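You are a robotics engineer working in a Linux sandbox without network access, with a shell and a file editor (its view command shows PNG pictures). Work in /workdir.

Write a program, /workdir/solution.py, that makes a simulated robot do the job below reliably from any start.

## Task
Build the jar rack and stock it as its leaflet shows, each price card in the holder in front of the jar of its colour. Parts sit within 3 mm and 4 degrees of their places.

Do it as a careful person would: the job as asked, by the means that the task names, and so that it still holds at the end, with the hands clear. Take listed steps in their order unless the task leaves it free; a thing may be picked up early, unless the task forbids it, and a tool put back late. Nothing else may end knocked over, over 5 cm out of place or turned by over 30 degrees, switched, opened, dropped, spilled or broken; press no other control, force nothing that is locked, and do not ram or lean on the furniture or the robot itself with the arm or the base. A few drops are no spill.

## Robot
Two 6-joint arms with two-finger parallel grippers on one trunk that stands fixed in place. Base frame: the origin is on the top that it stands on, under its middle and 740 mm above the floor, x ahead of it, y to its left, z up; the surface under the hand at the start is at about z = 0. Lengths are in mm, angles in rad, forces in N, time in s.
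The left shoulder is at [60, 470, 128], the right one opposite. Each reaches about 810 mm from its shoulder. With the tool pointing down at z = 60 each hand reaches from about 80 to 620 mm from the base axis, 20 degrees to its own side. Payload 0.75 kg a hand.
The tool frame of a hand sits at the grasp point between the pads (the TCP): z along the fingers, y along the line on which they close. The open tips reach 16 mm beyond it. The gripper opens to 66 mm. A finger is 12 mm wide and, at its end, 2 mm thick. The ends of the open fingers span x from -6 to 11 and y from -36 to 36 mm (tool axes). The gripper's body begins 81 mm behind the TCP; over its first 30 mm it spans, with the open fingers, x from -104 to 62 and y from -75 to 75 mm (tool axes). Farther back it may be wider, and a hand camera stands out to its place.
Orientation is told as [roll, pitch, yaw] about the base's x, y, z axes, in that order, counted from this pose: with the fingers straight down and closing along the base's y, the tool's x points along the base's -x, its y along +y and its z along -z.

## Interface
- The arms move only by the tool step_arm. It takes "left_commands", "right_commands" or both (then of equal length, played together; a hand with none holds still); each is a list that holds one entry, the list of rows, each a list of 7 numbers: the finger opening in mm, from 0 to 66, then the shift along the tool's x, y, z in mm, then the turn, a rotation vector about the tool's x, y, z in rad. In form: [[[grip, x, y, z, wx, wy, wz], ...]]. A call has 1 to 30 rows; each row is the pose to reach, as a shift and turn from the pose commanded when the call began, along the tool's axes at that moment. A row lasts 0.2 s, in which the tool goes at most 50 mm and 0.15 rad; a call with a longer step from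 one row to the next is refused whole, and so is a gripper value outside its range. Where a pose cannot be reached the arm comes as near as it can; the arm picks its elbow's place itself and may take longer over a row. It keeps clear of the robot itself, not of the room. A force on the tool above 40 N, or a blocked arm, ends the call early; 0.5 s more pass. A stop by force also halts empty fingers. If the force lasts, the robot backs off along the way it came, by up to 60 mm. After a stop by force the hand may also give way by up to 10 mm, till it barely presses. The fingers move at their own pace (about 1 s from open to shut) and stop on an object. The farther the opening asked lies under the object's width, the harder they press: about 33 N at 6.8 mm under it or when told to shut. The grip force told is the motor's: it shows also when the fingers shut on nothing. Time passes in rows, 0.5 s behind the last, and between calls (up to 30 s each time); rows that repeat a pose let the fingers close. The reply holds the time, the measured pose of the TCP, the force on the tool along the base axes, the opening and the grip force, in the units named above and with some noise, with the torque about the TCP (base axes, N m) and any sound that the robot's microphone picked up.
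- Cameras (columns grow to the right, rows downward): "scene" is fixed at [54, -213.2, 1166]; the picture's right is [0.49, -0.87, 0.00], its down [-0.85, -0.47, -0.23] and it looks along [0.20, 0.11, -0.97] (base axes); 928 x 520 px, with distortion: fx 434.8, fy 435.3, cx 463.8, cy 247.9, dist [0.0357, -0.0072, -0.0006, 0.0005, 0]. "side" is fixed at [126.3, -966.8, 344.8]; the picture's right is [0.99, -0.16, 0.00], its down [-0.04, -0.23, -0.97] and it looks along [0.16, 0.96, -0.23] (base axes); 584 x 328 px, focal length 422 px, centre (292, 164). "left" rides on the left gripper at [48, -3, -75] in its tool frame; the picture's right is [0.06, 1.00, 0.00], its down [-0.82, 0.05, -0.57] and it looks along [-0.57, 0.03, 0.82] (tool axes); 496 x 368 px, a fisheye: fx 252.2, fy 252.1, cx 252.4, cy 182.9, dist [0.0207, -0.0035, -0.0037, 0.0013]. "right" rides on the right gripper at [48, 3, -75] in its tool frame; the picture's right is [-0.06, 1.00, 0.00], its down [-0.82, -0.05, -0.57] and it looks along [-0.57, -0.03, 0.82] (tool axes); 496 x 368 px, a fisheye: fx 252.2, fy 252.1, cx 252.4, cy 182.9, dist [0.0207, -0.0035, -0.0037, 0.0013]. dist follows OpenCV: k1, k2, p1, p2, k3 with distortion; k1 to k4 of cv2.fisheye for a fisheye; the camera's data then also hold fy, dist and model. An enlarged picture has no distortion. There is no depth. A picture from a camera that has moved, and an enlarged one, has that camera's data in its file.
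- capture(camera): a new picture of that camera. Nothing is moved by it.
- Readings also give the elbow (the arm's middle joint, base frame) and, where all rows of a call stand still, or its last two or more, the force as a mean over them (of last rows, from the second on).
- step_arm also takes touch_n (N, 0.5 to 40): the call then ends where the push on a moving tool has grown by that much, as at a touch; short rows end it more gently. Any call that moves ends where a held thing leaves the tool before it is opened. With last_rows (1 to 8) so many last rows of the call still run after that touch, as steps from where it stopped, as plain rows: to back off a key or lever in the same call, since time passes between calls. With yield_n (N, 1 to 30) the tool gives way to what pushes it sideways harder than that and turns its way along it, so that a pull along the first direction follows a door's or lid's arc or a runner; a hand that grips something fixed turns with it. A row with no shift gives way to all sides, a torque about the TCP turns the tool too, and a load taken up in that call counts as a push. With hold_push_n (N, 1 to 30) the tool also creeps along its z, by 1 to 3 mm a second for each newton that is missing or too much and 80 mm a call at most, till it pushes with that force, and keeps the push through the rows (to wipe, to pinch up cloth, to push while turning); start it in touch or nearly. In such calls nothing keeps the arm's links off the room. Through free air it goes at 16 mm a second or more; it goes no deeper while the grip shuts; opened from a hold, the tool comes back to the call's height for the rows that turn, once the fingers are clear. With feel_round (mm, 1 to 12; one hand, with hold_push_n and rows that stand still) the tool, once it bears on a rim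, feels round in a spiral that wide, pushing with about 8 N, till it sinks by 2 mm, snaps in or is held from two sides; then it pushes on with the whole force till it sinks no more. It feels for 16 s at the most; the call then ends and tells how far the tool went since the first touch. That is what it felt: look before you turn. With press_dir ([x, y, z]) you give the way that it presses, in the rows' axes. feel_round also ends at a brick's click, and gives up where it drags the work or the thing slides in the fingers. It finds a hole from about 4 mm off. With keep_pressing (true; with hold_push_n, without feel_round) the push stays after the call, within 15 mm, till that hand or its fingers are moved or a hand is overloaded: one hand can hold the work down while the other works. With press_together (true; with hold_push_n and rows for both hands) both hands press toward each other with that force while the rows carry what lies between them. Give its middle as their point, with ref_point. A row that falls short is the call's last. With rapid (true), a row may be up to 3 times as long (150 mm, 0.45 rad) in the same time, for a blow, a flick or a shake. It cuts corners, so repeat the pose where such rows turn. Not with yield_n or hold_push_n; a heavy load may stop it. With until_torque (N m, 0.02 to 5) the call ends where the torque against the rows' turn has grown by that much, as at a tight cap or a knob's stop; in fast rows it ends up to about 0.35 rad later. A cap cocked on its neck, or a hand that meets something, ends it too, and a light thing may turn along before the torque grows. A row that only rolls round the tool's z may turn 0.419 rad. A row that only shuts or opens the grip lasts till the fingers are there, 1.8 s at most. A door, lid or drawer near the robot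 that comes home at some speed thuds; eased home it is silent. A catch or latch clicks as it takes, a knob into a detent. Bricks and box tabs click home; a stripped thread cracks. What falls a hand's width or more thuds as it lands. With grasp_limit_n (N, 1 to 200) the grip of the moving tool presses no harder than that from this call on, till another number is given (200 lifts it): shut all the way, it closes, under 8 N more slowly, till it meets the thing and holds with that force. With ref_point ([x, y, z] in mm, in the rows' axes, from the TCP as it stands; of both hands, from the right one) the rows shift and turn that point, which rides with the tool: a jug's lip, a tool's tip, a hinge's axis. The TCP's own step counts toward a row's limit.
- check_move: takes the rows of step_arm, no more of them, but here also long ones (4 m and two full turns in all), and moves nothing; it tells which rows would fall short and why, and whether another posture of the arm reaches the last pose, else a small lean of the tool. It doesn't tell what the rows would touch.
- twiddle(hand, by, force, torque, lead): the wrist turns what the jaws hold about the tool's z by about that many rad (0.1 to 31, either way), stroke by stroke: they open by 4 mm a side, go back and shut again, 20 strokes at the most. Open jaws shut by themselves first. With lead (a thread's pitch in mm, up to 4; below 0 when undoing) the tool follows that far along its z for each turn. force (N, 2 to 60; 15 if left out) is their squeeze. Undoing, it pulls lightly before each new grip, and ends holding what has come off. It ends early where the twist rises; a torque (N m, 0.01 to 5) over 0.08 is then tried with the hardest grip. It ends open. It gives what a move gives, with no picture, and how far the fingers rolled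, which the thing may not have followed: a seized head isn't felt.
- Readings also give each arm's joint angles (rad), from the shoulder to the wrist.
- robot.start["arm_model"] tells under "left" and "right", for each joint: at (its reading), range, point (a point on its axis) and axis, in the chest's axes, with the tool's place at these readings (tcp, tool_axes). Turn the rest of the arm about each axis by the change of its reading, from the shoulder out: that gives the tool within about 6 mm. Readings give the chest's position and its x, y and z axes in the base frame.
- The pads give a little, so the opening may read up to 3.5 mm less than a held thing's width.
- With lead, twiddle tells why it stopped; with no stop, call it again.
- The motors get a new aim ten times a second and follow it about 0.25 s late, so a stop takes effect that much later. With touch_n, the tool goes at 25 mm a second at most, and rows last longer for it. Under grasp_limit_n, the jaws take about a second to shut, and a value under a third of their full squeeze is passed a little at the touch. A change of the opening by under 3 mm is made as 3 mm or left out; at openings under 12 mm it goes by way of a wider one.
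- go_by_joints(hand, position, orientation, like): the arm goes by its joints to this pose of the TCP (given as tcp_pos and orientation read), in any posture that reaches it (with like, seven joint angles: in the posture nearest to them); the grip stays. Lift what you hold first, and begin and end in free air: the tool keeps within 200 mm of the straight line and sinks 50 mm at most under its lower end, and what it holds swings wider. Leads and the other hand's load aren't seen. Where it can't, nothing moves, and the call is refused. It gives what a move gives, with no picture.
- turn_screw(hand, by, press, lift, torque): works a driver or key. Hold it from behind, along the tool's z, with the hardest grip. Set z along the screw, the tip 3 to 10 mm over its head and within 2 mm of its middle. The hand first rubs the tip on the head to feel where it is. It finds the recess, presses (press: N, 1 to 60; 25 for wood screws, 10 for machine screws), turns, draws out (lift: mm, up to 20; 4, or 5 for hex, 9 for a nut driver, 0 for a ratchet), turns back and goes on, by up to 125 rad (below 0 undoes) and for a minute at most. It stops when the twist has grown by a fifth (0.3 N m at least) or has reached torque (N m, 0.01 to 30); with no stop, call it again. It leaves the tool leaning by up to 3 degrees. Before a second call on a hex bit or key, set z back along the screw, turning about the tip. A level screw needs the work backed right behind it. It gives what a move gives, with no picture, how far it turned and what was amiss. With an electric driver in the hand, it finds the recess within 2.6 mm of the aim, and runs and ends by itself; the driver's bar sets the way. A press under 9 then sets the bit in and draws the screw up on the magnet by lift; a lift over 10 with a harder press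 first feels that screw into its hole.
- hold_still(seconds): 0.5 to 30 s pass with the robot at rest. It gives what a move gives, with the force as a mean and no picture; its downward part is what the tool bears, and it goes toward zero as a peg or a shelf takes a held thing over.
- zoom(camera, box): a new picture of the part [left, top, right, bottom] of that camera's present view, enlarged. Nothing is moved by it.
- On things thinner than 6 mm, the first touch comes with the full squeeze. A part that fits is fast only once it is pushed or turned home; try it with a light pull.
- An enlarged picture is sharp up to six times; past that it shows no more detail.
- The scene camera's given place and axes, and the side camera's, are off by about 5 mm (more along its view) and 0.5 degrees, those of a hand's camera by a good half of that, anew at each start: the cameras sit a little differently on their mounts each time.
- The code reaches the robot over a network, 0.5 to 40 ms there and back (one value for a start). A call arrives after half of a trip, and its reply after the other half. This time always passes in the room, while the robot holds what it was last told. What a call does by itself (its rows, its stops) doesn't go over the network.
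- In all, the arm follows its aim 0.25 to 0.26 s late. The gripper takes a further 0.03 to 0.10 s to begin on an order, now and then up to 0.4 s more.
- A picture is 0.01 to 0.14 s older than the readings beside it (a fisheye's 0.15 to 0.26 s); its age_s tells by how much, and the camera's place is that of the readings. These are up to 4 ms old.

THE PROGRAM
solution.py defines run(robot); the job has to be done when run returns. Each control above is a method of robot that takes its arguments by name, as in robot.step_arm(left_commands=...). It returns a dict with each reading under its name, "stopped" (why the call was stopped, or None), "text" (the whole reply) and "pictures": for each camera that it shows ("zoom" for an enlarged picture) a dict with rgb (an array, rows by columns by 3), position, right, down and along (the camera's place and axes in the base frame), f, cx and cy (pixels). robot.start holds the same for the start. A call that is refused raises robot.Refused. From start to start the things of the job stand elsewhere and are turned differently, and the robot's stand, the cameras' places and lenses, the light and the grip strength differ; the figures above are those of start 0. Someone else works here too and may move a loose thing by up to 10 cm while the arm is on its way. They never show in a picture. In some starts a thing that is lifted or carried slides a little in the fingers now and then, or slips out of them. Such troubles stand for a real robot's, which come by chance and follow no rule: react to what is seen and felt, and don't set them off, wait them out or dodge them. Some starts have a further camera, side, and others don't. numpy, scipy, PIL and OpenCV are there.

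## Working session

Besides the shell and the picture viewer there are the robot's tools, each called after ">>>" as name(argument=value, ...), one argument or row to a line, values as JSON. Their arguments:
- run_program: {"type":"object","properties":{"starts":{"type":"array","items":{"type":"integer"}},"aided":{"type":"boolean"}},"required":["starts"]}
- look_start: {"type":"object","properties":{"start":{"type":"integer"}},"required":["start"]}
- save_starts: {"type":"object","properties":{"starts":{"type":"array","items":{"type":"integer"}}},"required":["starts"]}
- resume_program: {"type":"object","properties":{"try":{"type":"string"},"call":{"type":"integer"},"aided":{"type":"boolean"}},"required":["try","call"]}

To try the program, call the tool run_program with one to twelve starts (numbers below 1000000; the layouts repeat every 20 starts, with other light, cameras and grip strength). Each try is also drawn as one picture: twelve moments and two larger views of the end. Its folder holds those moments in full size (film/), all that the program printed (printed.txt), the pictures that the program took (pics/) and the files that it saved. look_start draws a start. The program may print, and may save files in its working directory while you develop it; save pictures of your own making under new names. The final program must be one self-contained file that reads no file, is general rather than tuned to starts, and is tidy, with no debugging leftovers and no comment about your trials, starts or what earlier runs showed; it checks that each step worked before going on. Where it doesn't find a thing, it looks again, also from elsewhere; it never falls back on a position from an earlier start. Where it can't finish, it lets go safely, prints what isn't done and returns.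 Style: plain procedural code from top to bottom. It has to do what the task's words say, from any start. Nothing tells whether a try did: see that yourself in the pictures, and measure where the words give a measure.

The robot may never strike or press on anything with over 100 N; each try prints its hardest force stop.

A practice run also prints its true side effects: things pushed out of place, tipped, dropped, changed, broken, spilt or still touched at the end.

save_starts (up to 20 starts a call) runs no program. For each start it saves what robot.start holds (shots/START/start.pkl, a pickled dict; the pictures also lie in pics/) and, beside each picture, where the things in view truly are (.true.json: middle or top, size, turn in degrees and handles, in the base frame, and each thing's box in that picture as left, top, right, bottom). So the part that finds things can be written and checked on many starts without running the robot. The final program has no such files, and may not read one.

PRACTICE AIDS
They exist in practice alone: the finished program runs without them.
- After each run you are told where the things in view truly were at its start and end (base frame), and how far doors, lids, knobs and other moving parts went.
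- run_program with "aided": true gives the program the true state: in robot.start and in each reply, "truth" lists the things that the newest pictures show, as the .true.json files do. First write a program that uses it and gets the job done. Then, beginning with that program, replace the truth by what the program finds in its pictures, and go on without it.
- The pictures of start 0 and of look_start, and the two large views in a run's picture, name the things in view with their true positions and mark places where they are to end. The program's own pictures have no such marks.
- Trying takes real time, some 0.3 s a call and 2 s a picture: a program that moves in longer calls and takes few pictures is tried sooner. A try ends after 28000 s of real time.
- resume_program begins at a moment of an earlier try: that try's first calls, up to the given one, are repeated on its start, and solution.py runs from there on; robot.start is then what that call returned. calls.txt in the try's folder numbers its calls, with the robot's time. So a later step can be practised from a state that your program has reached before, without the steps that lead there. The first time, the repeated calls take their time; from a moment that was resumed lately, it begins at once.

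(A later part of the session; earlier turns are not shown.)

```bash
cd /workdir; cat src/b_see.py
```

```text
# ---------------------------------------------------------------- cameras

CAMERAS = {}  # camera -> its lens, its given pose (on the hand, or in the room) and its white balance


def given_pose(picture):
    U, _, Vt = np.linalg.svd(np.c_[picture['right'], picture['down'], picture['along']])
    return pose(picture['position'], U @ Vt)


def lens(picture):
    size = np.array(np.shape(picture['rgb'])[1::-1])
    return dict({key: picture.get(key) for key in ('f', 'cx', 'cy', 'dist', 'model')},
                fy=picture.get('fy', picture['f']), size=size)


def locate_camera(camera):
    mount = CAMERAS[camera]['mount']
    T, J = locate(camera if camera in SIDE else None)
    block = camera + ' camera' if camera in SIDE else camera
    J[:, AT[block]] = twist(T[:3, :3], (T @ mount)[:3, 3])
    return T @ nudge(STATE[AT[block]], mount[:3, 3]) @ mount, J


def project(view, points):
    p = (points - view['T'][:3, 3]) @ view['T'][:3, :3]
    uv, k = p[..., :2] / np.maximum(p[..., 2:], 1e-3), view['dist']
    if view['model'] == 'fisheye':
        r = norm(p[..., :2], axis=-1, keepdims=True) + 1e-9
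        t = np.minimum(np.arctan2(r, p[..., 2:]), 1.5)
        uv = p[..., :2] / r * t * np.polyval([*k[::-1], 1], t * t)
    elif k is not None:
        r2, mixed = np.minimum((uv * uv).sum(-1, keepdims=True), 3), np.array([k[3], k[2]])
        uv = uv * (np.polyval([k[4], k[1], k[0], 1], r2) + 2 * (uv @ mixed)[..., None]) + r2 * mixed
    return uv * [view['f'], view['fy']] + [view['cx'] - 0.5, view['cy'] - 0.5]


def balance(camera, rgb):
    """Sets a camera's white balance so that the bulk of the picture comes out grey."""
    pixels = np.reshape(rgb, (-1, 3))[::7].astype(float)
    pixels = pixels[(pixels.mean(1) > np.median(pixels)) & (pixels.max(1) < 250)]
    tint = np.median(pixels / pixels.mean(1, keepdims=True), axis=0)
    CAMERAS[camera]['gain'] = np.float32([0.97, 1, 1.03] / tint)


def make_view(camera, picture):
    given = (ARMS[camera]['read'] if camera in SIDE else np.eye(4)) @ CAMERAS[camera]['mount']
    image = cv2.GaussianBlur(np.float32(picture['rgb']), (0, 0), 0.7) * CAMERAS[camera]['gain']
    view = dict(lens(picture), camera=camera, image=image, swing=inv(given) @ given_pose(picture))
    view['T'] = locate_camera(camera)[0] @ view['swing']
    return view


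def snap(robot, camera, points=None, border=12):
    """A new picture: the whole view, or an enlargement round the points."""
    if points is not None:
        view = dict(CAMERAS[camera], T=locate_camera(camera)[0])
        uv, size = project(view, points), view['size']
        low, high = (uv.min(0) - border).clip(0, size), (uv.max(0) + border).clip(0, size)
        aspect = size / size[0] if camera == 'scene' else np.ones(2)
        half = aspect * max(((high - low) / aspect).max(), size[0] / 6) / 2
        if (half < size / 2).all():
            middle = ((low + high) / 2).clip(half, size - half)
            reply = robot.zoom(camera=camera, box=np.r_[middle - half, middle + half].tolist())
            return make_view(camera, reply['pictures']['zoom'])
    return make_view(camera, robot.capture(camera=camera)['pictures'][camera])


# ---------------------------------------------------------------- edges

def chroma(rgb):
    r, g, b = rgb[..., 0], rgb[..., 1], rgb[..., 2]
    return (r - (g + b) / 2 + 0.866j * (g - b)) / (r + g + b + 15)


HUES = chroma(np.array(list(COLOURS.values()), float))
BRIGHTNESS = np.array([2] * len(COLOURS) + list(GREYS.values()))


def likeness(chromas, material):
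    """How well colours match a coloured material, from 0 to 1."""
    ratio = chromas / HUES[material]
    strength = np.abs(ratio)
    match = np.clip((strength - 0.4) / 0.3, 0, 1) * np.clip((0.5 - np.abs(np.angle(ratio))) / 0.25, 0, 1)
    return match * np.where(material == MATERIALS.index('wood'), np.clip((2.2 - strength) / 0.4, 0, 1), 1)


def cast(S, T, eye, rays):
    """Where rays first meet a shape (in lengths of the ray), and on which plane."""
    eye, rays = (eye - T[:3, 3]) @ T[:3, :3], rays @ T[:3, :3] + 1e-12
    depth, plane = np.full(len(rays), np.inf), np.zeros(len(rays), int)
    crossings = (S['bounds'][:, None] - eye) / rays
    k = np.flatnonzero(crossings.min(0).max(1).clip(0) <= crossings.max(0).min(1))
    if len(k):
        slope = np.float32(rays[k] @ S['normal'].T) + np.float32(1e-12)
        t = np.float32(S['offset'] - S['normal'] @ eye) / slope
        inward = np.where(slope < 0, t, -np.inf)
        enter = np.maximum.reduceat(inward, S['first'], 1)
        enter[(enter > np.minimum.reduceat(np.where(slope > 0, t, np.inf), S['first'], 1)) | (enter < 0)] = np.inf
        depth[k] = enter.min(1)
        plane[k] = np.where(S['piece'] == enter.argmin(1)[:, None], inward, -np.inf).argmax(1)
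    return depth, plane


def hidden(eye, points, middles, radii):
    """Which of the points lie behind one of the balls."""
    clear = norm(middles - eye, axis=1) > radii + 10
    middles, radii, reach = middles[clear] - eye, radii[clear], norm(points - eye, axis=1)[:, None]
    along = (points - eye) @ middles.T / reach
    return (((middles ** 2).sum(1) - along ** 2 < (radii + 2) ** 2) & (along > 0) & (along < reach + radii)).any(1)


def outline(view, names, spacing=6, arms=None):
    """Points on the edges of the named things that the view should show, with what lies on each side."""
    eye, poses, found = view['T'][:3, 3], {name: where(name) for name in THINGS}, []
    for body, name in enumerate(names):
        S, T = SHAPES[name], poses[name]
        sight = S['point'] - (eye - T[:3, 3]) @ T[:3, :3]
        front1, front2 = (sight * S['face1']).sum(1) < 0, (sight * S['face2']).sum(1) < 0
        crease = front1 & front2 & (np.abs((S['face1'] - S['face2']) @ T[2, :3]) > 0.5)
        k = np.flatnonzero(((front1 != front2) | crease) & (S['paint'] != MATERIALS.index('glass')))
        scale = view['f'] * norm(np.cross(sight[k], S['tangent'][k]), axis=1) / (sight[k] ** 2).sum(1)
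        k = k[(S['rank'][k] < 1.5 * scale / spacing) & (S['inset'][k] * scale > 1.5)]
        found.append((np.full(len(k), body), apply(T, S['point'][k]), S['tangent'][k] @ T[:3, :3].T,
                      S['paint'][k], S['edge'][k] + 1000 * body))
    body, X, tangent, paint, edge = map(np.concatenate, zip(*found))
    uv = project(view, X)
    k = (uv > 4).all(1) & (uv < view['size'] - 5).all(1) & ((X - eye) @ view['T'][:3, 2] > 15)
    for middles, radii in arms or map(present_balls, SIDE):
        k[k] = ~hidden(eye, X[k], middles, radii)
    body, X, tangent, paint, edge, uv = (a[k] for a in (body, X, tangent, paint, edge, uv))
    n, reach = len(X), norm(X - eye, axis=1)
    across = np.cross(X - eye, tangent)
    across *= (1.3 * reach / view['f'] / norm(across, axis=1))[:, None]
    rays = np.vstack([X - across, X + across]) - eye
    depth, facing, hit = np.full(2 * n, np.inf), np.ones(2 * n), np.full(2 * n, -1)
    sides = np.full(2 * n, MATERIALS.index('table'))
    for name, T in poses.items():
        S = SHAPES[name]
        t, plane = cast(S, T, eye, rays)
        k = t < depth
        depth[k], facing[k] = t[k], S['normal'][plane[k]] @ T[2, :3]
        sides[k], hit[k] = S['material'][S['piece'][plane[k]]], names.index(name) if name in names else -1
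    beyond, slack = (depth.reshape(2, n) - 1) * reach, np.maximum(2, 5 * reach / view['f'])
    sides, hit, facing = sides.reshape(2, n), hit.reshape(2, n), facing.reshape(2, n) - 0.6 * (beyond > slack + 1)
    own = (hit == body) & (np.abs(beyond) < 3 * slack) & (sides == paint)
    k = own.any(0) & (beyond.min(0) > -slack)
    k &= ((sides[0] != sides[1]) | (np.abs(facing[0] - facing[1]) > 0.5)) & (sides != MATERIALS.index('glass')).all(0)
    A = np.stack([project(view, X[k] + 0.05 * axis) - uv[k] for axis in np.eye(3)], -1) / 0.05
    normal = np.einsum('nij,nj->ni', A, tangent[k])[:, ::-1] * [1, -1]
    normal *= (np.sign(np.einsum('ni,nij,nj->n', normal, A, across[k])) / norm(normal, axis=1))[:, None]
    _, same, count = np.unique(edge[k], return_inverse=True, return_counts=True)
    return dict(body=body[k], point=X[k], uv=uv[k], normal=normal, slope=np.einsum('ni,nij->nj', normal, A),
                sides=sides[:, k], facing=facing[:, k], scale=view['f'] / reach[k], mates=count[same],
                outward=own[0, k] - 1. * own[1, k], telling=np.where(sides[0, k] == sides[1, k], 0.2, 1))


def edge_peaks(view, edges, reach):
    """The places and qualities of fitting edges in the picture, along each point's normal."""
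    line = edges['uv'][:, None] + np.arange(-reach - 3, reach + 4)[:, None] * edges['normal'][:, None]
    along = edges['normal'][:, None, ::-1] * [1, -1]
    rgb = sum(cv2.remap(view['image'], np.float32(line + s * along), None, cv2.INTER_LINEAR,
                        borderMode=cv2.BORDER_REPLICATE) for s in (-1.2, 0, 1.2)) / 3
    sides, chromas, step = edges['sides'][..., None], chroma(rgb), rgb[:, 4:-2] - rgb[:, 2:-4]
    first, second = (likeness(chromas, m % len(HUES)) * (m < len(HUES)) for m in sides)
    same, plain = sides[0] == sides[1], (sides >= len(HUES)).all(0)
    rise = np.where(same, np.diff(edges['facing'], axis=0).T, BRIGHTNESS[sides[1]] - BRIGHTNESS[sides[0]])
    size = np.where(same | plain, (step.mean(2) * np.sign(rise)).clip(0), norm(step, axis=2) / 1.73)
    before, after = np.s_[:, :-6], np.s_[:, 6:]
    grey = np.clip((0.2 - np.abs(chromas)) / 0.06, 0, 1)
    uniform = np.where(plain, grey, first)
    change = np.maximum((first[before] - first[after]) * np.where(sides[1] < len(HUES), 1, 0.3 + 0.7 * grey[after]),
                        (second[after] - second[before]) * np.where(sides[0] < len(HUES), 1, 0.3 + 0.7 * grey[before]))
    trust = np.where(same | plain, np.minimum(uniform[before], uniform[after]), np.clip(1.5 * change, 0, 1))
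    strength = (size * trust / (rgb.mean((1, 2))[:, None] + 25))[:, 1:-1]
    left, centre, right = size[:, :-2], size[:, 1:-1], size[:, 2:]
    peak = (centre >= left) & (centre > right) & (strength > 0.025)
    place = np.arange(1 - reach, reach) + 0.5 * (left - right) / np.minimum(left - 2 * centre + right, -1e-6)
    return place * peak, strength / (strength + 0.08) * peak


def edge_rows(edges, names, camera_J, L):
    """How far each edge point moves along its normal, in pixels, with the whitened state of the
    filter, and as each thing seems to swell a little by blur and glare."""
    rows, J = np.c_[np.cross(edges['point'], edges['slope']), edges['slope']], np.zeros((len(edges['body']), len(STATE)))
    for body in np.unique(edges['body']):
        J[edges['body'] == body] = rows[edges['body'] == body] @ (locate(names[body])[1] - camera_J)
    swell = edges['outward'] * np.hypot(0.4, 0.2 * edges['scale'])
    return np.c_[J @ L, swell[:, None] * (edges['body'][:, None] == np.arange(len(names)))]


def edge_weights(edges):
    return 1 / (0.6 + (0.12 + (0.22 * edges['scale']) ** 2) * edges['mates'] / 2)


def root(covariance):
    values, vectors = np.linalg.eigh(covariance)
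    return vectors * np.sqrt(values.clip(1e-14))


def search(G, here, spread, quality, telling):
    """The state near here under which most edge points meet an edge, bred from random tries."""
    reach, k = (quality.shape[1] + 1) // 2, RANDOM.permutation(len(G))[:350]
    spread, best = spread * (norm(G, axis=0) * spread > 0.7 * np.sqrt(len(G))), here[None]
    gaps = np.abs(np.arange(2 * reach - 1) - np.arange(-12, 13)[:, None]).clip(0, 2 * reach - 2)
    for scale in (1, 0.6, 0.4, 0.25, 0.15, 0.08, 0.04):
        fading = np.exp(-0.5 * (np.arange(-12, 13) / (1.5 + scale * reach / 16)) ** 2)
        smooth = (np.float32(quality[k] * telling[k, None])[:, gaps] * np.float32(fading[:, None])).max(1)
        a, b, c = best[RANDOM.integers(len(best), size=(3, 1200))]
        steps = RANDOM.normal(0, scale * spread, a.shape) * RANDOM.uniform(scale > 0.9, 1.2, (len(a), 1))
        tries = np.vstack([best, a + (b - c) * RANDOM.uniform(-1, 1, (len(a), 1)).clip(0) + steps])
        at = np.clip(np.rint((tries - here) @ G[k].T).astype(int) + reach - 1, 0, 2 * reach - 2)
        score = smooth[np.arange(len(k)), at].sum(1) / telling[k].sum() - 0.002 * (tries ** 2).sum(1)
        best = tries[np.argsort(-score)[:8 + int(60 * scale)]]
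    return best[:4].mean(0)


def fit(view, names):
    """Moves the state so that the things' edges meet the picture. Gives the new covariance and,
    for each thing, the share of its edge points that were met and their number."""
    start, L, white = STATE.copy(), root(COVARIANCE), np.zeros(len(STATE))
    for narrowing in 0.35 ** np.arange(5):
        T, camera_J = locate_camera(view['camera'])
        view['T'] = T @ view['swing']
        edges = outline(view, names)
        n = len(edges['body'])
        if n < 6:
            STATE[:] = start
            return COVARIANCE.copy(), {name: (0, 0) for name in names}
        G = edge_rows(edges, names, camera_J, L)
        sizes, V = np.linalg.eigh(G.T @ G / n)
        V = V[:, sizes > min(1e-4, sizes[-3])]
        G, V = G @ V, V[:len(STATE)]
        here = V.T @ white
        reach = int(np.clip(3 + 2.5 * narrowing * np.percentile(norm(G, axis=1), 85), 5, 80))
        place, quality = edge_peaks(view, edges, reach)
        z = search(G, here, narrowing, quality, edges['telling']) if reach > 8 else here
        for sigma in np.geomspace(max(2, reach / 8), 1, 8):
            odds = quality * np.exp(-0.5 * ((place - (G @ (z - here))[:, None]) / sigma) ** 2)
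            total = odds.sum(1) + 1e-9
            offset = (odds * place).sum(1) / total
            scatter = (odds * (place - offset[:, None]) ** 2).sum(1) / total
            met = total / (total + 0.05) / (1 + scatter / (0.25 * sigma ** 2 + 0.2))
            weighted = G.T * met * edge_weights(edges)
            information = weighted @ G + np.eye(len(z))
            z = np.linalg.solve(information, weighted @ (offset + G @ here))
        white = V @ z
        STATE[:] = start + L @ white
        if reach <= 8 and np.abs(G @ (z - here)).max() < 2.5:
            break
    view.update(edges=edges, met=met)  # dev
    telling = edges['telling'] * (edges['body'] == np.arange(len(names))[:, None])
    shares = dict(zip(names, zip(telling @ met / (telling.sum(1) + 1e-9), telling.sum(1))))
    return COVARIANCE - L @ V @ (np.eye(len(z)) - inv(information)) @ V.T @ L.T, shares


def absorb(view, names=None, least=0.4):
    """Feeds a picture to the filter, leaving out things that are not where they should be."""
    names, start, shares = list(names or THINGS), STATE.copy(), {}
    dump(names)  # dev
    while names:
        covariance, latest = fit(view, names)
        shares.update(latest)
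        amiss = [name for name in names if latest[name][1] > 0 and latest[name][0] < least]
        if sum(latest[name][1] * latest[name][0] for name in amiss) < 3:
            COVARIANCE[:] = covariance
            break
        STATE[:] = start
        names = [name for name in names if name not in amiss]
    trace(view, shares)  # dev
    return shares


# ---------------------------------------------------------------- finding things on the table

GRID = np.stack(np.meshgrid(np.arange(-40, 760, 3.), np.arange(-780, 720, 3.), [0.], indexing='ij'), -1)[:, :, 0]


def covered(view, hulls):
    """A mask of the pixels that the arms and the convex hulls of some sets of points take up."""
    mask = np.zeros(view['size'][::-1], np.uint8)
    feet = (np.array([shoulder(hand) * [1, 1, 0] for hand in SIDE]), np.full(2, 85.))
    for middle, radius in zip(*map(np.concatenate, zip(feet, *map(present_balls, SIDE)))):
        if (middle - view['T'][:3, 3]) @ view['T'][:3, 2] > radius + 40:
            size = (radius + 4) * view['f'] / norm(middle - view['T'][:3, 3])
            cv2.circle(mask, project(view, middle).clip(-1e4, 1e4).astype(int).tolist(), int(size), 1, -1)
    for hull in hulls:
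        cv2.fillConvexPoly(mask, cv2.convexHull(np.int32(project(view, hull).clip(-1e4, 1e4) + 0.5)), 1)
    return mask


def matching(rgb, known, materials):
    """How well the known pixels match the first of the materials, or less so one of the others."""
    if materials[0] in GREYS:
        light = np.log(rgb.mean(2) + 5)
        light = (light - np.median(light[known])) / (0.3 if materials[0] == 'white' else -0.45)
        return np.float32(light.clip(-0.5, 1) * (np.abs(chroma(rgb)) < 0.12) * known)
    likenesses = [likeness(chroma(rgb), MATERIALS.index(m)) * (1 if m == materials[0] else 0.6) for m in materials]
    return np.float32(np.max(likenesses, 0) * known)


def patches(view, without, left, materials, length, width, height, count=4):
    """The best places and turns (up to a half turn) of a rectangle of these materials at this height,
    no farther left than given."""
    points = GRID + UP * height
    uv = project(view, points)
    rgb = cv2.remap(view['image'], np.float32(uv), None, cv2.INTER_LINEAR)
    known = (uv > 0).all(2) & (uv < view['size'] - 1).all(2) & ((GRID[..., 0] < 575 - 45 * ('white' in materials)) | (GRID[..., 1] > -70))
    known &= GRID[..., 1] < left + 270 * (materials[0] in GREYS)
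    others = [name for name in THINGS if name not in without and (materials[0] in GREYS or kind(name) not in ('base', 'shelf'))]
    known &= cv2.remap(covered(view, map(hull_of, others)), np.float32(uv), None, cv2.INTER_NEAREST) == 0
    match, found = matching(rgb, known, materials), []
    inner, outer = (np.rint(np.array([width, length]) / 3).astype(int) + rim for rim in (0, 8))
    for yaw in np.arange(0, np.pi, 8 / max(length, width)) if length != width else [0]:
        c, s, middle = np.cos(yaw), np.sin(yaw), np.array(match.shape[::-1]) / 2
        M = np.array([[c, s], [-s, c]])
        M = np.c_[M, middle - M @ [285, 285]]
        turned = cv2.warpAffine(match, M, (570, 570), flags=cv2.INTER_LINEAR | cv2.WARP_INVERSE_MAP)
        inside, whole = (cv2.boxFilter(turned, -1, size.tolist(), normalize=False) for size in (inner, outer))
        score = inside / inner.prod() - 0.8 * (whole - inside) / (outer.prod() - inner.prod())
        for _ in range(count):
            _, best, _, at = cv2.minMaxLoc(score)
            cv2.circle(score, at, int(max(length, width) / 8) + 4, -1, -1)
            found.append((best, *(GRID[0, 0, :2] + 3 * (M @ [*at, 1])[::-1]), yaw))
    kept = []
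    for best, x, y, yaw in sorted(found, reverse=True):
        if best > 0.15 and all(np.hypot(x - k[1], y - k[2]) > 0.5 * max(width, 50) + 0.1 * length for k in kept):
            kept.append((best, x, y, yaw))
    return kept[:count]


def stain(view, name, near):
    """The pixels of the patch that has a part's colour and size and belongs to no other thing, near
    a place. Also gives the pixels that tell nothing, and how many pixels there are to a mm."""
    S, scale = SHAPES[name], view['f'] / norm(near - view['T'][:3, 3])
    material = S['material'][0]
    alike = [apply(where(other), corners(low - 2, high + 2)) for other in THINGS if other != name
             for low, high, its in zip(*map(SHAPES[other].get, ('low', 'high', 'material'))) if its == material]
    leaflet = apply(LEAFLET[1], corners(*LEAFLET[0]['bounds']))
    unknown = covered(view, alike + [leaflet[leaflet[:, 2] > -1]]) > 0
    mask = np.uint8(matching(view['image'], ~unknown, [MATERIALS[material]]) > (0.05 if material < len(HUES) else 0.5))
    mask = cv2.morphologyEx(mask, cv2.MORPH_CLOSE, np.ones((int(6 * scale) | 1,) * 2))
    count, labels, stats, middles = cv2.connectedComponentsWithStats(cv2.morphologyEx(mask, cv2.MORPH_OPEN, np.ones((3, 3))))
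    size = np.sort(np.ptp(S['bounds'], axis=0))[1:] * scale
    ratio = stats[:, cv2.CC_STAT_AREA] / (0.5 * size.prod())
    score = np.minimum(ratio, 2 / ratio).clip(0, 1) * np.exp(-norm(middles - project(view, near), axis=1) / scale / 300)
    best = score[1:].argmax() + 1 if count > 1 else 0
    if not best or score[best] < 0.06:
        return None
    return np.isin(labels, 1 + np.flatnonzero(norm(middles[1:] - middles[best], axis=1) < 0.6 * size[1])), unknown, scale


def sight_line(view, pixels, near):
    """The point on the line of sight through the middle of some pixels that lies as high as a given one."""
    middle, point = np.argwhere(pixels).mean(0)[::-1], np.array(near, float)
    for _ in range(8):
        slope = project(view, point + np.eye(3)[:2]) - project(view, point)
        point[:2] += np.linalg.solve(slope.T, middle - project(view, point)).clip(-80, 80)
    return point


def free_poses(views, stains, name, near):
    """Poses of any tilt in which a part fills its patches in the views, the best first."""
    S = SHAPES[name]
    points = RANDOM.uniform(*S['bounds'], (6000, 3))
    points = points[(np.maximum.reduceat(points @ S['normal'].T - S['offset'], S['first'], 1) < 0).any(1)][:110]
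    middle, size, targets = points.mean(0), np.ptp(S['bounds'], axis=0).max(), []
    for view, (pixels, unknown, scale) in zip(views, stains):
        samples = RANDOM.choice(np.argwhere(pixels)[:, ::-1], 60) / scale
        targets.append((view, scale, cv2.distanceTransform(np.uint8(~pixels & ~unknown), cv2.DIST_L2, 3) / scale, np.float32(samples)))

    def misfits(T):
        X = apply(T, points - middle)
        total = (-2 - X[..., 2].min(1)).clip(0)
        for view, scale, gaps, samples in targets:
            uv = project(view, X).clip(0, view['size'] - 1)
            total += gaps[uv[..., 1].astype(int), uv[..., 0].astype(int)].clip(0, size / 4).mean(1)
            total += cdist(uv.reshape(-1, 2) / scale, samples).reshape(len(T), -1, 60).min(1).clip(size / 25, size / 4).mean(1)
        return total

    def tries(count, angle, shift):
        T = shifted(np.tile(np.eye(4), (count, 1, 1)), RANDOM.normal(0, shift, (count, 3)))
        T[:, :3, :3] = Rotation.from_rotvec(RANDOM.normal(0, angle, (count, 3))).as_matrix()
        return T

    heights = np.array([sight_line(views[-1], stains[-1][0], near * [1, 1, 0] + UP * z) for z in range(0, 200, 5)])
    middles = np.argwhere(stains[0][0]).mean(0)[::-1]
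    start = heights[norm(project(views[0], heights) - middles, axis=1).argmin() if len(views) > 1 else 3]
    T = shifted(tries(1500, 2.5, size / 20), start)
    T = T[np.argsort(misfits(T))[:40]]
    for scale in np.geomspace(1, 0.06, 24):
        changes = tries(16 * len(T), 0.3 * scale, (4 + size / 15) * scale).reshape(len(T), 16, 4, 4)
        changes[:, 0] = np.eye(4)
        changes[..., :3, :3], changes[..., :3, 3] = changes[..., :3, :3] @ T[:, None, :3, :3], changes[..., :3, 3] + T[:, None, :3, 3]
        cost = misfits(changes.reshape(-1, 4, 4)).reshape(len(T), 16)
        T = changes[range(len(T)), cost.argmin(1)]
    kept = []
    for candidate in T[np.argsort(cost.min(1))]:
        axes = np.s_[:3, 2:3] if kind(name) == 'jar' else np.s_[:3, :3]
        if all(norm((candidate - other)[axes]) > 0.4 for other in kept):
            kept.append(candidate)
    return [T @ pose(-middle) for T in kept[:6]]
```

```bash
cd /workdir; cat src/d_move.py src/e_look.py; cat dev/final.py
```

```text
# ---------------------------------------------------------------- moving

FRICTION = np.array([2.8, 2, 6, 2.2, 2.2, 2.6]) / 1000
ASTRAY = np.array([0.05, 0.05, 0.05, 4, 4, 3])


def note(reply):
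    """Takes the readings from a reply. An arm that has moved has new play in its joints."""
    for hand in SIDE:
        arm = ARMS.setdefault(hand, {})
        R = Rotation.from_euler('xyz', reply[hand + '_orientation']).as_matrix() @ HAND_DOWN
        read = pose(reply[hand + '_tcp_pos'], R)
        coarse, fine = np.delete(reply[hand + '_joint angles'], 2), unchain(hand, read)[0]
        q = fine if np.abs(fine - coarse).max() < 0.1 else coarse
        relax(hand + ' play', ARM_ERRORS['play'], np.exp(-np.abs(q - arm.get('q', q)).sum()))
        arm.update(q=q, read=read, gap=reply[hand + '_finger_gap'])
    return reply


def begin(start):
    THINGS.clear()
    reset('scene', [0.01] * 3 + [5, 5, 8])
    for hand, error in itertools.product(SIDE, ARM_ERRORS):
        reset(hand + ' ' + error, ARM_ERRORS[error])
    note(start)
    for camera in ('scene', *SIDE):
        picture = start['pictures'][camera]
        mounted_on = ARMS[camera]['read'] if camera in SIDE else np.eye(4)
        CAMERAS[camera] = dict(lens(picture), mount=inv(mounted_on) @ given_pose(picture))
        balance(camera, picture['rgb'])
    for arm in ARMS.values():
        arm.update(command=arm['read'], opening=min(arm['gap'], 66), style='card', anchored=False)


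def straight(start, end, step):
    """Poses along the straight way, no farther apart than the step."""
    shift, turned = (end - start)[:3, 3], turn_of(end @ inv(start))
    count = int(max(norm(shift), 330 * norm(turned)) / step) + 1
    return [pose(start[:3, 3] + t * shift, turn(t * turned) @ start[:3, :3]) for t in np.arange(1, count + 1) / count]


def drop(hand):
    """Notes that a hand has lost its part, which is to be looked for right under it."""
    name = held_by(hand)
    T = where(name)
    put(name, None, shifted(T, -UP * apply(T, SHAPES[name]['hull'])[:, 2].min()), ASTRAY)
    LOST.add(name)
    raise Setback('the %s has slipped out of the fingers' % name)


def send(robot, hand, poses, **options):
    """Plays poses of the hand, as the motors tell them."""
    arm = ARMS[hand]
    poses = np.concatenate([straight(a, b, 48) for a, b in zip([arm['command'], *poses], poses)])
    while len(poses):
        steps = inv(arm['command']) @ poses[:29]
        turns = turn_of(steps)
        count = np.argmax(np.r_[norm(turns, axis=1) > 2.6, True])
        rows = np.c_[np.full(len(steps), arm['opening']), steps[:, :3, 3], turns][:count].tolist()
        reply = note(robot.step_arm(**{hand + '_commands': [rows + rows[-1:]]}, **options))
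        arm['command'], poses = poses[count - 1], poses[count:]
        trace_move(hand, reply, count)  # dev
        if reply['stopped'] or 'out of reach' in reply['text'] or norm((arm['read'] - arm['command'])[:3, 3]) > 45:
            arm.update(command=arm['read'], anchored=False, trim=-lead(arm['q'], 0))
            for holder in SIDE:
                if held_by(holder) and holder + ' hand): the held thing left the tool' in reply['text']:
                    drop(holder)
            raise Setback('the %s hand was stopped on its way' % hand)


def grip(robot, hand, opening, **options):
    ARMS[hand]['opening'] = opening
    send(robot, hand, [ARMS[hand]['command']], **options)


def lead(q, sense):
    """How far the soft joints have to be aimed ahead: for the arm's weight, and for their friction."""
    elbow, forearm = UPPER_ARM * np.sin(q[1] + ELBOW_BEND), FOREARM * np.sin(q[1] + q[2])
    sag = np.array([0, 68 * elbow + 28 * forearm, 28 * forearm, 0, 0, 0]) / 1e6
    return (FRICTION + [0, 0.5 * abs(sag[1]), 0, 0, 0, 0]) * sense - sag


def steer(robot, hand, Q, learning):
    """Leads the joints through the rows of angles, and learns from what they leave over."""
    arm, aims, sense = ARMS[hand], [], 0
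    for q, before in zip(Q, [arm['q'], *Q]):
        sense = np.clip(sense + (q - before) / 0.0012, -1, 1)
        arm['trim'] = arm['trim'] * np.exp(-np.abs(q - before).sum() / 1.5)
        aims.append(q + lead(q, sense) + arm['trim'])
    trace_steer(hand, Q, aims, sense)  # dev
    send(robot, hand, chain(hand, aims)[:, 5])
    trace_steer(hand, None, learning)  # dev
    arm['trim'] = arm['trim'] + learning * (Q[-1] - arm['q'])


def miss(hand, target):
    """How far the hand is off the target, in mm, counting its turn as well."""
    T = where(hand)
    return max(norm((T - target)[:3, 3] * [1, 1, 0.5]), 90 * norm(turn_of(target @ inv(T))))


def glide(robot, hand, target, within=1.0, tries=1, step=8, learning=0.6):
    """Goes straight to the target, and again while the hand is not near enough."""
    for _ in range(tries):
        if miss(hand, target) > within:
            steer(robot, hand, solve(hand, straight(where(hand), target, step))[0], learning)


def go_by_joints(robot, hand, q):
    T = chain(hand, q)[0, 5]
    note(robot.go_by_joints(hand=hand, position=T[:3, 3].tolist(), like=np.insert(q, 2, 0).tolist(),
                            orientation=Rotation.from_matrix(T[:3, :3] @ HAND_DOWN).as_euler('xyz').tolist()))
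    ARMS[hand].update(command=T, anchored=True, trim=np.zeros(6))


def travel(robot, hand, target):
    """Takes the hand through free air to the target."""
    Q, ok = solve(hand, target)
    path = find_path(hand, Q[0]) if ok[0] else None
    if path is None:
        raise NoWay('no free way for the %s hand' % hand)
    rows = []
    for q0, q1 in zip(path, path[1:]):
        Q = between(q0, q1, 3)
        T = chain(hand, Q)[:, 5]
        length = np.r_[0, np.cumsum(np.maximum(norm(np.diff(T[:, :3, 3], axis=0), axis=1) / 30,
                                               norm(turn_of(inv(T[:-1]) @ T[1:]), axis=1) / 0.11))]
        ease = np.linspace(0, 1, int(1.2 * length[-1]) + 3)[1:]
        ease -= 0.2 * np.sin(2 * np.pi * ease) / (2 * np.pi)
        rows += list(q0 + (q1 - q0) * np.interp(ease * length[-1], length, np.linspace(0, 1, len(Q)))[:, None])
    steer(robot, hand, rows, 0.6)


def parking(hand, heading=1.1):
    return flat(*shoulder(hand)[:2], 0, -SIDE[hand] * heading) @ pose((270, 0, 290), HAND_DOWN)


def park(robot, hand, heading=1.1):
    if miss(hand, parking(hand, heading)) > 40:
        travel(robot, hand, parking(hand, heading))
    if not ARMS[hand]['anchored']:
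        go_by_joints(robot, hand, ARMS[hand]['q'])


def rise(robot):
    """Lifts both hands from where they start and swings them out of the scene camera's way."""
    for hand in SIDE:
        T = ARMS[hand]['read']
        inward = (shoulder(hand) - T[:3, 3]) * [1, 1, 0]
        send(robot, hand, straight(T, shifted(T, UP * max(0, 340 - T[2, 3]) + inward * max(0, 1 - 430 / norm(inward))), 25))
    for hand in SIDE:
        go_by_joints(robot, hand, unchain(hand, shifted(parking(hand), UP * 30))[0])


# ---------------------------------------------------------------- looking

ON_TABLE = np.array([0.002, 0.002, 0.04, 6, 6, 0.2])
ON_TABLE_DRIFT = np.array([0, 0, 0.01, 1.5, 1.5, 0])
SLID = np.array([0.015, 0.1, 0.015, 5, 0.6, 5])
SEATED = {'panel': (0.002, 0.008, 0.002, 0.25, 0.25, 0.15), 'shelf': (0.004, 0.002, 0.004, 0.6, 0.6, 0.2),
          'sign': (0.03, 0.002, 0.004, 0.7, 0.6, 0.3), 'card': (0.06, 0.01, 0.01, 0.5, 0.4, 0.2),
          'jar': (0.01, 0.01, 0.01, 0.9, 0.9, 0.2)}
FOOTPRINT = {'base': (['dark'], 290, 170, 18), 'shelf': (['white'], 280, 58, 8),
             'panel stand': (['wood', 'orange'], 120, 165, 15), 'sign stand': (['wood'], 140, 44, 15),
             'card stand': (['wood', *SWEETS], 205, 70, 12)}
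FOOTPRINT.update({jar: ([colour], 36, 36, 58) for colour, jar in zip(SWEETS, JARS)})
BASE_STRIP = (['orange'], 220, 6, 17)
CONTENTS = {'panel stand': {'panel 1': flat(-35, 0, 10), 'panel 2': flat(35, 0, 10)}, 'sign stand': {'sign': flat(0, 0, 8)}}
CARD_PLACES = [flat(x, y, 8) for y in (-22.3, 22.3) for x in (-68, 0, 68)]


def family(name):
    return [name] + [member for child, thing in THINGS.items() if thing['parent'] == name for member in family(child)]


def carrier(name):
    """The thing on the table, or in a hand, that a thing rides on."""
    parent = THINGS[name]['parent']
    return carrier(parent) if parent in THINGS else name


def unsettle(name, share=1.):
    """Allows for a thing, and all that it rests on, to have shifted a little."""
    parent = THINGS[name]['parent']
    if parent is None:
        loosen(name, share * ON_TABLE_DRIFT * [1, 1, kind(name) != 'jar', 1, 1, 1])
    elif parent not in SIDE:
        relax(name, THINGS[name]['sigma'], np.sqrt(1 - share ** 2 / 2))
        unsettle(parent, share)


def agreement(pictures, names):
    """The share of the things' edge points that the pictures have met, and their number."""
    share, count = np.array([shares.get(name, (0, 0)) for shares in pictures for name in names]).T
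    return share @ count / (count.sum() + 1e-9), count.sum()


def try_guesses(views, name, guesses, least=0.38):
    """Fits a thing from each guess (its parent, pose and spread) and keeps the one that meets the
    pictures best. Returns whether any of them fits."""
    before, results = (STATE.copy(), COVARIANCE.copy(), dict(THINGS)), []
    for guess in guesses:
        put(name, *guess)
        seen = []
        for view in views:
            COVARIANCE[:], shares = fit(view, family(name))
            seen.append(shares)
        results.append((*agreement(seen, family(name)), STATE.copy(), COVARIANCE.copy(), dict(THINGS)))
        STATE[:], COVARIANCE[:] = before[:2]
        THINGS.update(before[2])
    share, count = np.array([result[:2] for result in results]).T
    score = share * count / (0.7 * count + 0.3 * count.max() + 3) * [1.06 if guess[0] in THINGS else 1 for guess in guesses]
    log('find', name, *['%.2f/%.0f' % result[:2] for result in results])  # dev
    if score.max() < least:
        return False
    STATE[:], COVARIANCE[:], things = results[score.argmax()][2:]
    THINGS.update(things)
    return True


def find_in(robot, view, name, left):
    """Looks for a thing that stands upright on the table, first in the view and then enlarged.
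    One that was found before is also looked for all round its last place."""
    spread, last = ON_TABLE * [1, 1, kind(name) != 'jar', 1, 1, 1], where(name)
    places = [(*patch, 0) for patch in patches(view, family(name), left, *FOOTPRINT.get(name) or FOOTPRINT[kind(name)])]
    if name == 'base':
        places += [(*patch, 79.3) for patch in patches(view, family(name), left, *BASE_STRIP)]
    for _, x, y, yaw, offset in sorted(places, reverse=True):
        poses = [flat(x, y, 0, yaw + half) @ flat(0, offset) for half in (0, np.pi)]
        if name in ('sign stand', 'card stand') or kind(name) == 'jar':
            poses = [max(poses, key=lambda T: T[:3, 1] @ T[:3, 3])]
        around = apply(np.array(poses), SHAPES[name]['hull']).reshape(-1, 3)
        close = snap(robot, view['camera'], np.vstack([around, around + UP * (190 if name == 'panel stand' else 20)]))
        if try_guesses([close], name, [(None, T, spread) for T in poses]):
            return True
    if last[2, 3] < -100 or kind(name) in ('shelf', 'jar'):
        return False
    poses = [shifted(last, (x, y, 0)) for x, y in itertools.product(range(-80, 81, 40), repeat=2)]
    close = snap(robot, view['camera'], apply(np.array(poses), SHAPES[name]['hull']).reshape(-1, 3))
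    return try_guesses([close], name, [(None, T, spread * [1, 1, 3, 2.5, 2.5, 1]) for T in poses], 0.5)


def overview(robot, number):
    """A picture of the table: by the scene camera with the arms turned aside in one of three ways,
    or by a hand's camera over one of six places."""
    for hand in SIDE:
        park(robot, hand, (1.1, 0.2, 1.9)[number] if number < 3 else 1.1)
    if number < 3:
        return snap(robot, 'scene')
    hand = list(SIDE)[number % 2]
    x, y = ((280, 300), (300, 50), (330, 520))[number // 2 % 3]
    Q = viewpoints(hand, np.array([x, -SIDE[hand] * y, 0]), 360, 440, 1500)
    cameras = links(hand, Q)[:, 5] @ CAMERAS[hand]['mount']
    travel(robot, hand, links(hand, Q[cameras[:, 2, 3].argmax()])[0, 5])
    return snap(robot, hand)


def survey(robot, names):
    """Finds things on the table, and returns those that are not to be seen from anywhere."""
    missing = list(names)
    for name in missing:
        if name not in THINGS:
            put(name, None, flat(0, 0, -500), ON_TABLE)
            for part, local in CONTENTS.get(name, {}).items():
                put(part, name, local, 1.5 * np.array(SEATED[kind(part)]))
    for number in range(9):
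        if missing:
            try:
                view = overview(robot, number)
            except NoWay:
                continue
            missing = [name for name in missing if not find_in(robot, view, name, 410 if number < 2 else 540)]
    NEIGHBOUR[1, 3] = max(NEIGHBOUR[1, 3], hull_of(*THINGS)[:, 1].max() + 40)
    return missing


def unpin():
    """Lets the scene camera and all that it has found shift together, till the hands have looked."""
    for axis in (3, 4):
        k = [AT[name].start + axis for name in BLOCKS if name == 'scene' or name in THINGS and not THINGS[name]['parent']]
        COVARIANCE[np.ix_(k, k)] += 100


def viewpoints(hand, target, nearest, farthest, count=400, others=None):
    """Reachable and free joint angles from which the hand's camera faces the target."""
    T = spin(2, RANDOM.uniform(0, 2 * np.pi, count)) @ spin(1, RANDOM.uniform(-1.0, 0.6, count))
    T = T @ spin(0, RANDOM.normal(0, 0.3, count)) @ pose(R=HAND_DOWN)
    sight = CAMERAS[hand]['mount'][:3, 3] + RANDOM.uniform(nearest, farthest, (count, 1)) * [-0.45, 0, 0.89]
    T = shifted(T, target - np.einsum('nij,nj->ni', T[:, :3, :3], sight))
    Q, ok = solve(hand, T)
    Q = Q[ok & (np.minimum(Q - LOW, HIGH - Q).min(1) > 0.08)][:120]
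    if len(Q):
        Q = Q[clearance(hand, Q, 66, scenery(), other=others or present_balls(OTHER[hand]), floor=70) > 35]
    return Q


def calibrate(robot, hand):
    """Learns an arm's errors from pictures of the things, taken in widely different postures."""
    names = sorted(THINGS, key=lambda name: norm(where(name)[:3, 3] - shoulder(hand) - [250, SIDE[hand] * 200, 0]))
    targets = [where(name)[:3, 3] for name in ('base', 'sign stand', names[0], names[4]) if name in THINGS]
    Q = np.vstack([viewpoints(hand, target, 300, 420) for target in targets])
    Q = Q[links(hand, Q)[:, 5, 2, 3] > 210]
    chosen = [Q[norm(Q - np.median(Q, 0), axis=1).argmin()]]
    for _ in range(6):
        chosen.append(Q[cdist(Q * [1, 1, 1, 1, 1, 0.5], np.array(chosen) * [1, 1, 1, 1, 1, 0.5]).min(1).argmax()])
    grip(robot, hand, 66)
    for i, q in enumerate(chosen[:1] + sorted(chosen[1:], key=lambda q: q[5])):
        try:
            travel(robot, hand, links(hand, q)[0, 5])
        except Setback:
            continue
        picture = robot.capture(camera=hand)['pictures'][hand]
        if i == 0:
            balance(hand, picture['rgb'])
        absorb(make_view(hand, picture))
    park(robot, hand)


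def read_cards(robot, name):
    """Tells which card stands in which place of their stand, by a picture from the front."""
    stand = where(name)
    hand = min(SIDE, key=lambda hand: norm(stand[:3, 3] - shoulder(hand)))
    Q = viewpoints(hand, stand[:3, 3], 200, 300, 1500)
    sights = apply(inv(stand), (links(hand, Q)[:, 5] @ CAMERAS[hand]['mount'])[:, :3, 3])
    travel(robot, hand, links(hand, Q[norm(sights - RANDOM.normal([0, -170, 180], 20), axis=1).argmin()])[0, 5])
    view = snap(robot, hand, np.vstack([hull_of(name), hull_of(name) + UP * 30]))
    if absorb(view, [name])[name][0] < 0.3:
        raise Setback('the card stand is not where it was')
    face = np.array([(x, -0.8, z) for x in np.arange(-21, 22, 3) for z in (26, 29, 32)])
    uv = project(view, apply(where(name) @ np.array(CARD_PLACES), face))
    faces = chroma(cv2.remap(view['image'], np.float32(uv), None, cv2.INTER_LINEAR)).mean(1)
    match = np.cos(np.angle(faces / HUES[[MATERIALS.index(colour) for colour in SWEETS], None])) * np.abs(faces).clip(0, 0.12)
    order = max(itertools.permutations(range(6)), key=lambda order: match[range(6), order].sum())
    log('cards', order, match[range(6), order] / 0.12)  # dev
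    if (match[range(6), order] < 0.035).sum() > 1:
        raise Setback('the cards cannot be told apart')
    for card, place in zip(CARDS, order):
        put(card, name, CARD_PLACES[place], 1.3 * np.array(SEATED['card']))
    absorb(view, family(name))


def spread_rows(name, reference):
    """How the corners of a thing move with the filter's state, seen from the reference."""
    (T, J), (frame, reference_J) = locate(name), locate(reference)
    low, high = SHAPES[name]['bounds']
    points = apply(T, corners(low, high * [1, 1, 0.3 if THINGS[name]['parent'] in SIDE else 1]))
    return np.vstack([np.c_[np.cross(point, frame[:3, :3].T), frame[:3, :3].T] for point in points]) @ (J - reference_J)


def doubt(rows, covariance):
    return np.sqrt(np.einsum('ij,jk,ik->i', rows, covariance, rows, optimize=True).reshape(-1, 3).mean(0)) * [1, 1, 0.6]


def best_viewpoint(hand, name, reference, others, staying):
    """The joint angles from which a picture would tell most about a thing's place on the reference.
    The doubt that would be left where the hand is now is weighed by a factor of its own."""
    arm, rows, L = ARMS[hand], spread_rows(name, reference), root(COVARIANCE)
    names = list({name, *(family(reference) if reference in THINGS else ())})
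    target, present, results = hull_of(name).mean(0), dict(arm), []
    for q in [arm['q'], *viewpoints(hand, target, 170, 480, 800, others)[:24]]:
        arm.update(q=q, gap=66)
        T, J = locate_camera(hand)
        view = dict(CAMERAS[hand], T=T)
        view.update({key: 2 * view[key] for key in ('f', 'fy', 'cx', 'cy', 'size')})
        edges = outline(view, names, 10)
        G = edge_rows(edges, names, J, L)
        information = G.T * (0.6 * edge_weights(edges) * edges['telling']) @ G + np.eye(G.shape[1])
        left = norm(doubt(rows @ L, inv(information)[:len(L), :len(L)]))
        results.append((left * (1 if results else staying), len(results), q))
    arm.update(present)
    return min(results)[2]


def follow(view, name):
    """Where a held part does not meet a picture, tries whether it has sunk or turned in the fingers."""
    hand, before = THINGS[name]['parent'], STATE.copy()
    T, sight = where(hand), (where(hand) - view['T'])[:3, 3]
    if WIDTH[ARMS[hand]['style']] < 10 and abs(sight @ T[:3, 1]) < 0.3 * norm(sight):
        return
    share, count = fit(view, [name])[1][name]
    STATE[:] = before
    if share > 0.62 or count < 10:
        return
    changes, spread = [(3, 0), (12, 0), (22, 0)] + [(5, angle) for angle in (-0.45, -0.2, 0.2, 0.45)], SLID
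    if kind(name) == 'jar':  # it hangs under the pads, and so hardly turns
        changes, spread = [(sunk, 0) for sunk in range(-6, 25, 6)], SLID * [1, 0.2, 1, 0.6, 1, 0.7]
    poses = [nudge(np.r_[0, angle, 0, -sunk * T[2, :3] * [1, 0, 1]], UP * 7) @ inv(T) @ where(name) for sunk, angle in changes]
    if try_guesses([view], name, [(hand, local, spread) for local in poses], max(share + 0.15, 0.5)):
        print('The %s has slid in the fingers.' % name)
        log('SLID', view['camera'], share, THINGS[name]['local'][:3, 3], STATE[AT[name]][:3] / DEG, STATE[AT[name]][3:])  # dev
        loosen(name, spread / 3)


def look_at(robot, camera, name, around=25):
    """Takes a picture of a thing and its surroundings, if the camera can see enough of it."""
    view = dict(CAMERAS[camera], T=locate_camera(camera)[0])
    view.update({key: 4 * view[key] for key in ('f', 'fy', 'cx', 'cy', 'size')})
    points = outline(view, [name], 4)['point']
    if len(points) < 4:
        return {}
    view = snap(robot, camera, (points[:, None] + around * corners((-1, -1, -1.5), (1, 1, 0.3))).reshape(-1, 3), 4)
    if THINGS[name]['parent'] in SIDE:
        follow(view, name)
    return absorb(view)


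def inspect(robot, name, reference, within, helper=None, others=None):
    """Looks at a thing until its place on the reference is known well enough, if need be from
    a new viewpoint of the helping hand. Returns what each picture has met."""
    seen = [look_at(robot, camera, name) for camera in (*SIDE, 'scene')]
    for _ in range(2 if helper else 0):
        share, count = agreement(seen, [name])
        if doubt(spread_rows(name, reference), COVARIANCE).max() < within and share > 0.45:
            break
        q = best_viewpoint(helper, name, reference, others, 0.8 if share > 0.45 else 100)
        if norm(q - ARMS[helper]['q']) < 1e-6:
            break
        try:
            travel(robot, helper, links(helper, q)[0, 5])
        except NoWay:
            continue
        if ARMS[helper]['opening'] < 66:
            grip(robot, helper, 66)
        seen += [look_at(robot, camera, name) for camera in (helper, 'scene')]
    log('inspect', name, np.round(agreement(seen, [name]), 1).tolist(), doubt(spread_rows(name, reference), COVARIANCE))  # dev
    return seen
import glob,re
s=''.join(open(f).read() for f in sorted(glob.glob('/workdir/src/[a-y]_*.py')))
s=s.replace("        if not resume(robot):  # dev\n            get_ready(robot)\n","        get_ready(robot)\n")
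s=s.replace("for step, name in enumerate(frame + CARDS + CARDS + JARS):","for name in frame + CARDS + CARDS + JARS:")
s=''.join(l for l in s.splitlines(True) if not l.rstrip().endswith('# dev'))
s=re.sub(r'\n{4,}','\n\n\n',s).rstrip('\n')+'\n'
open('/workdir/solution.py','w').write(s)
```

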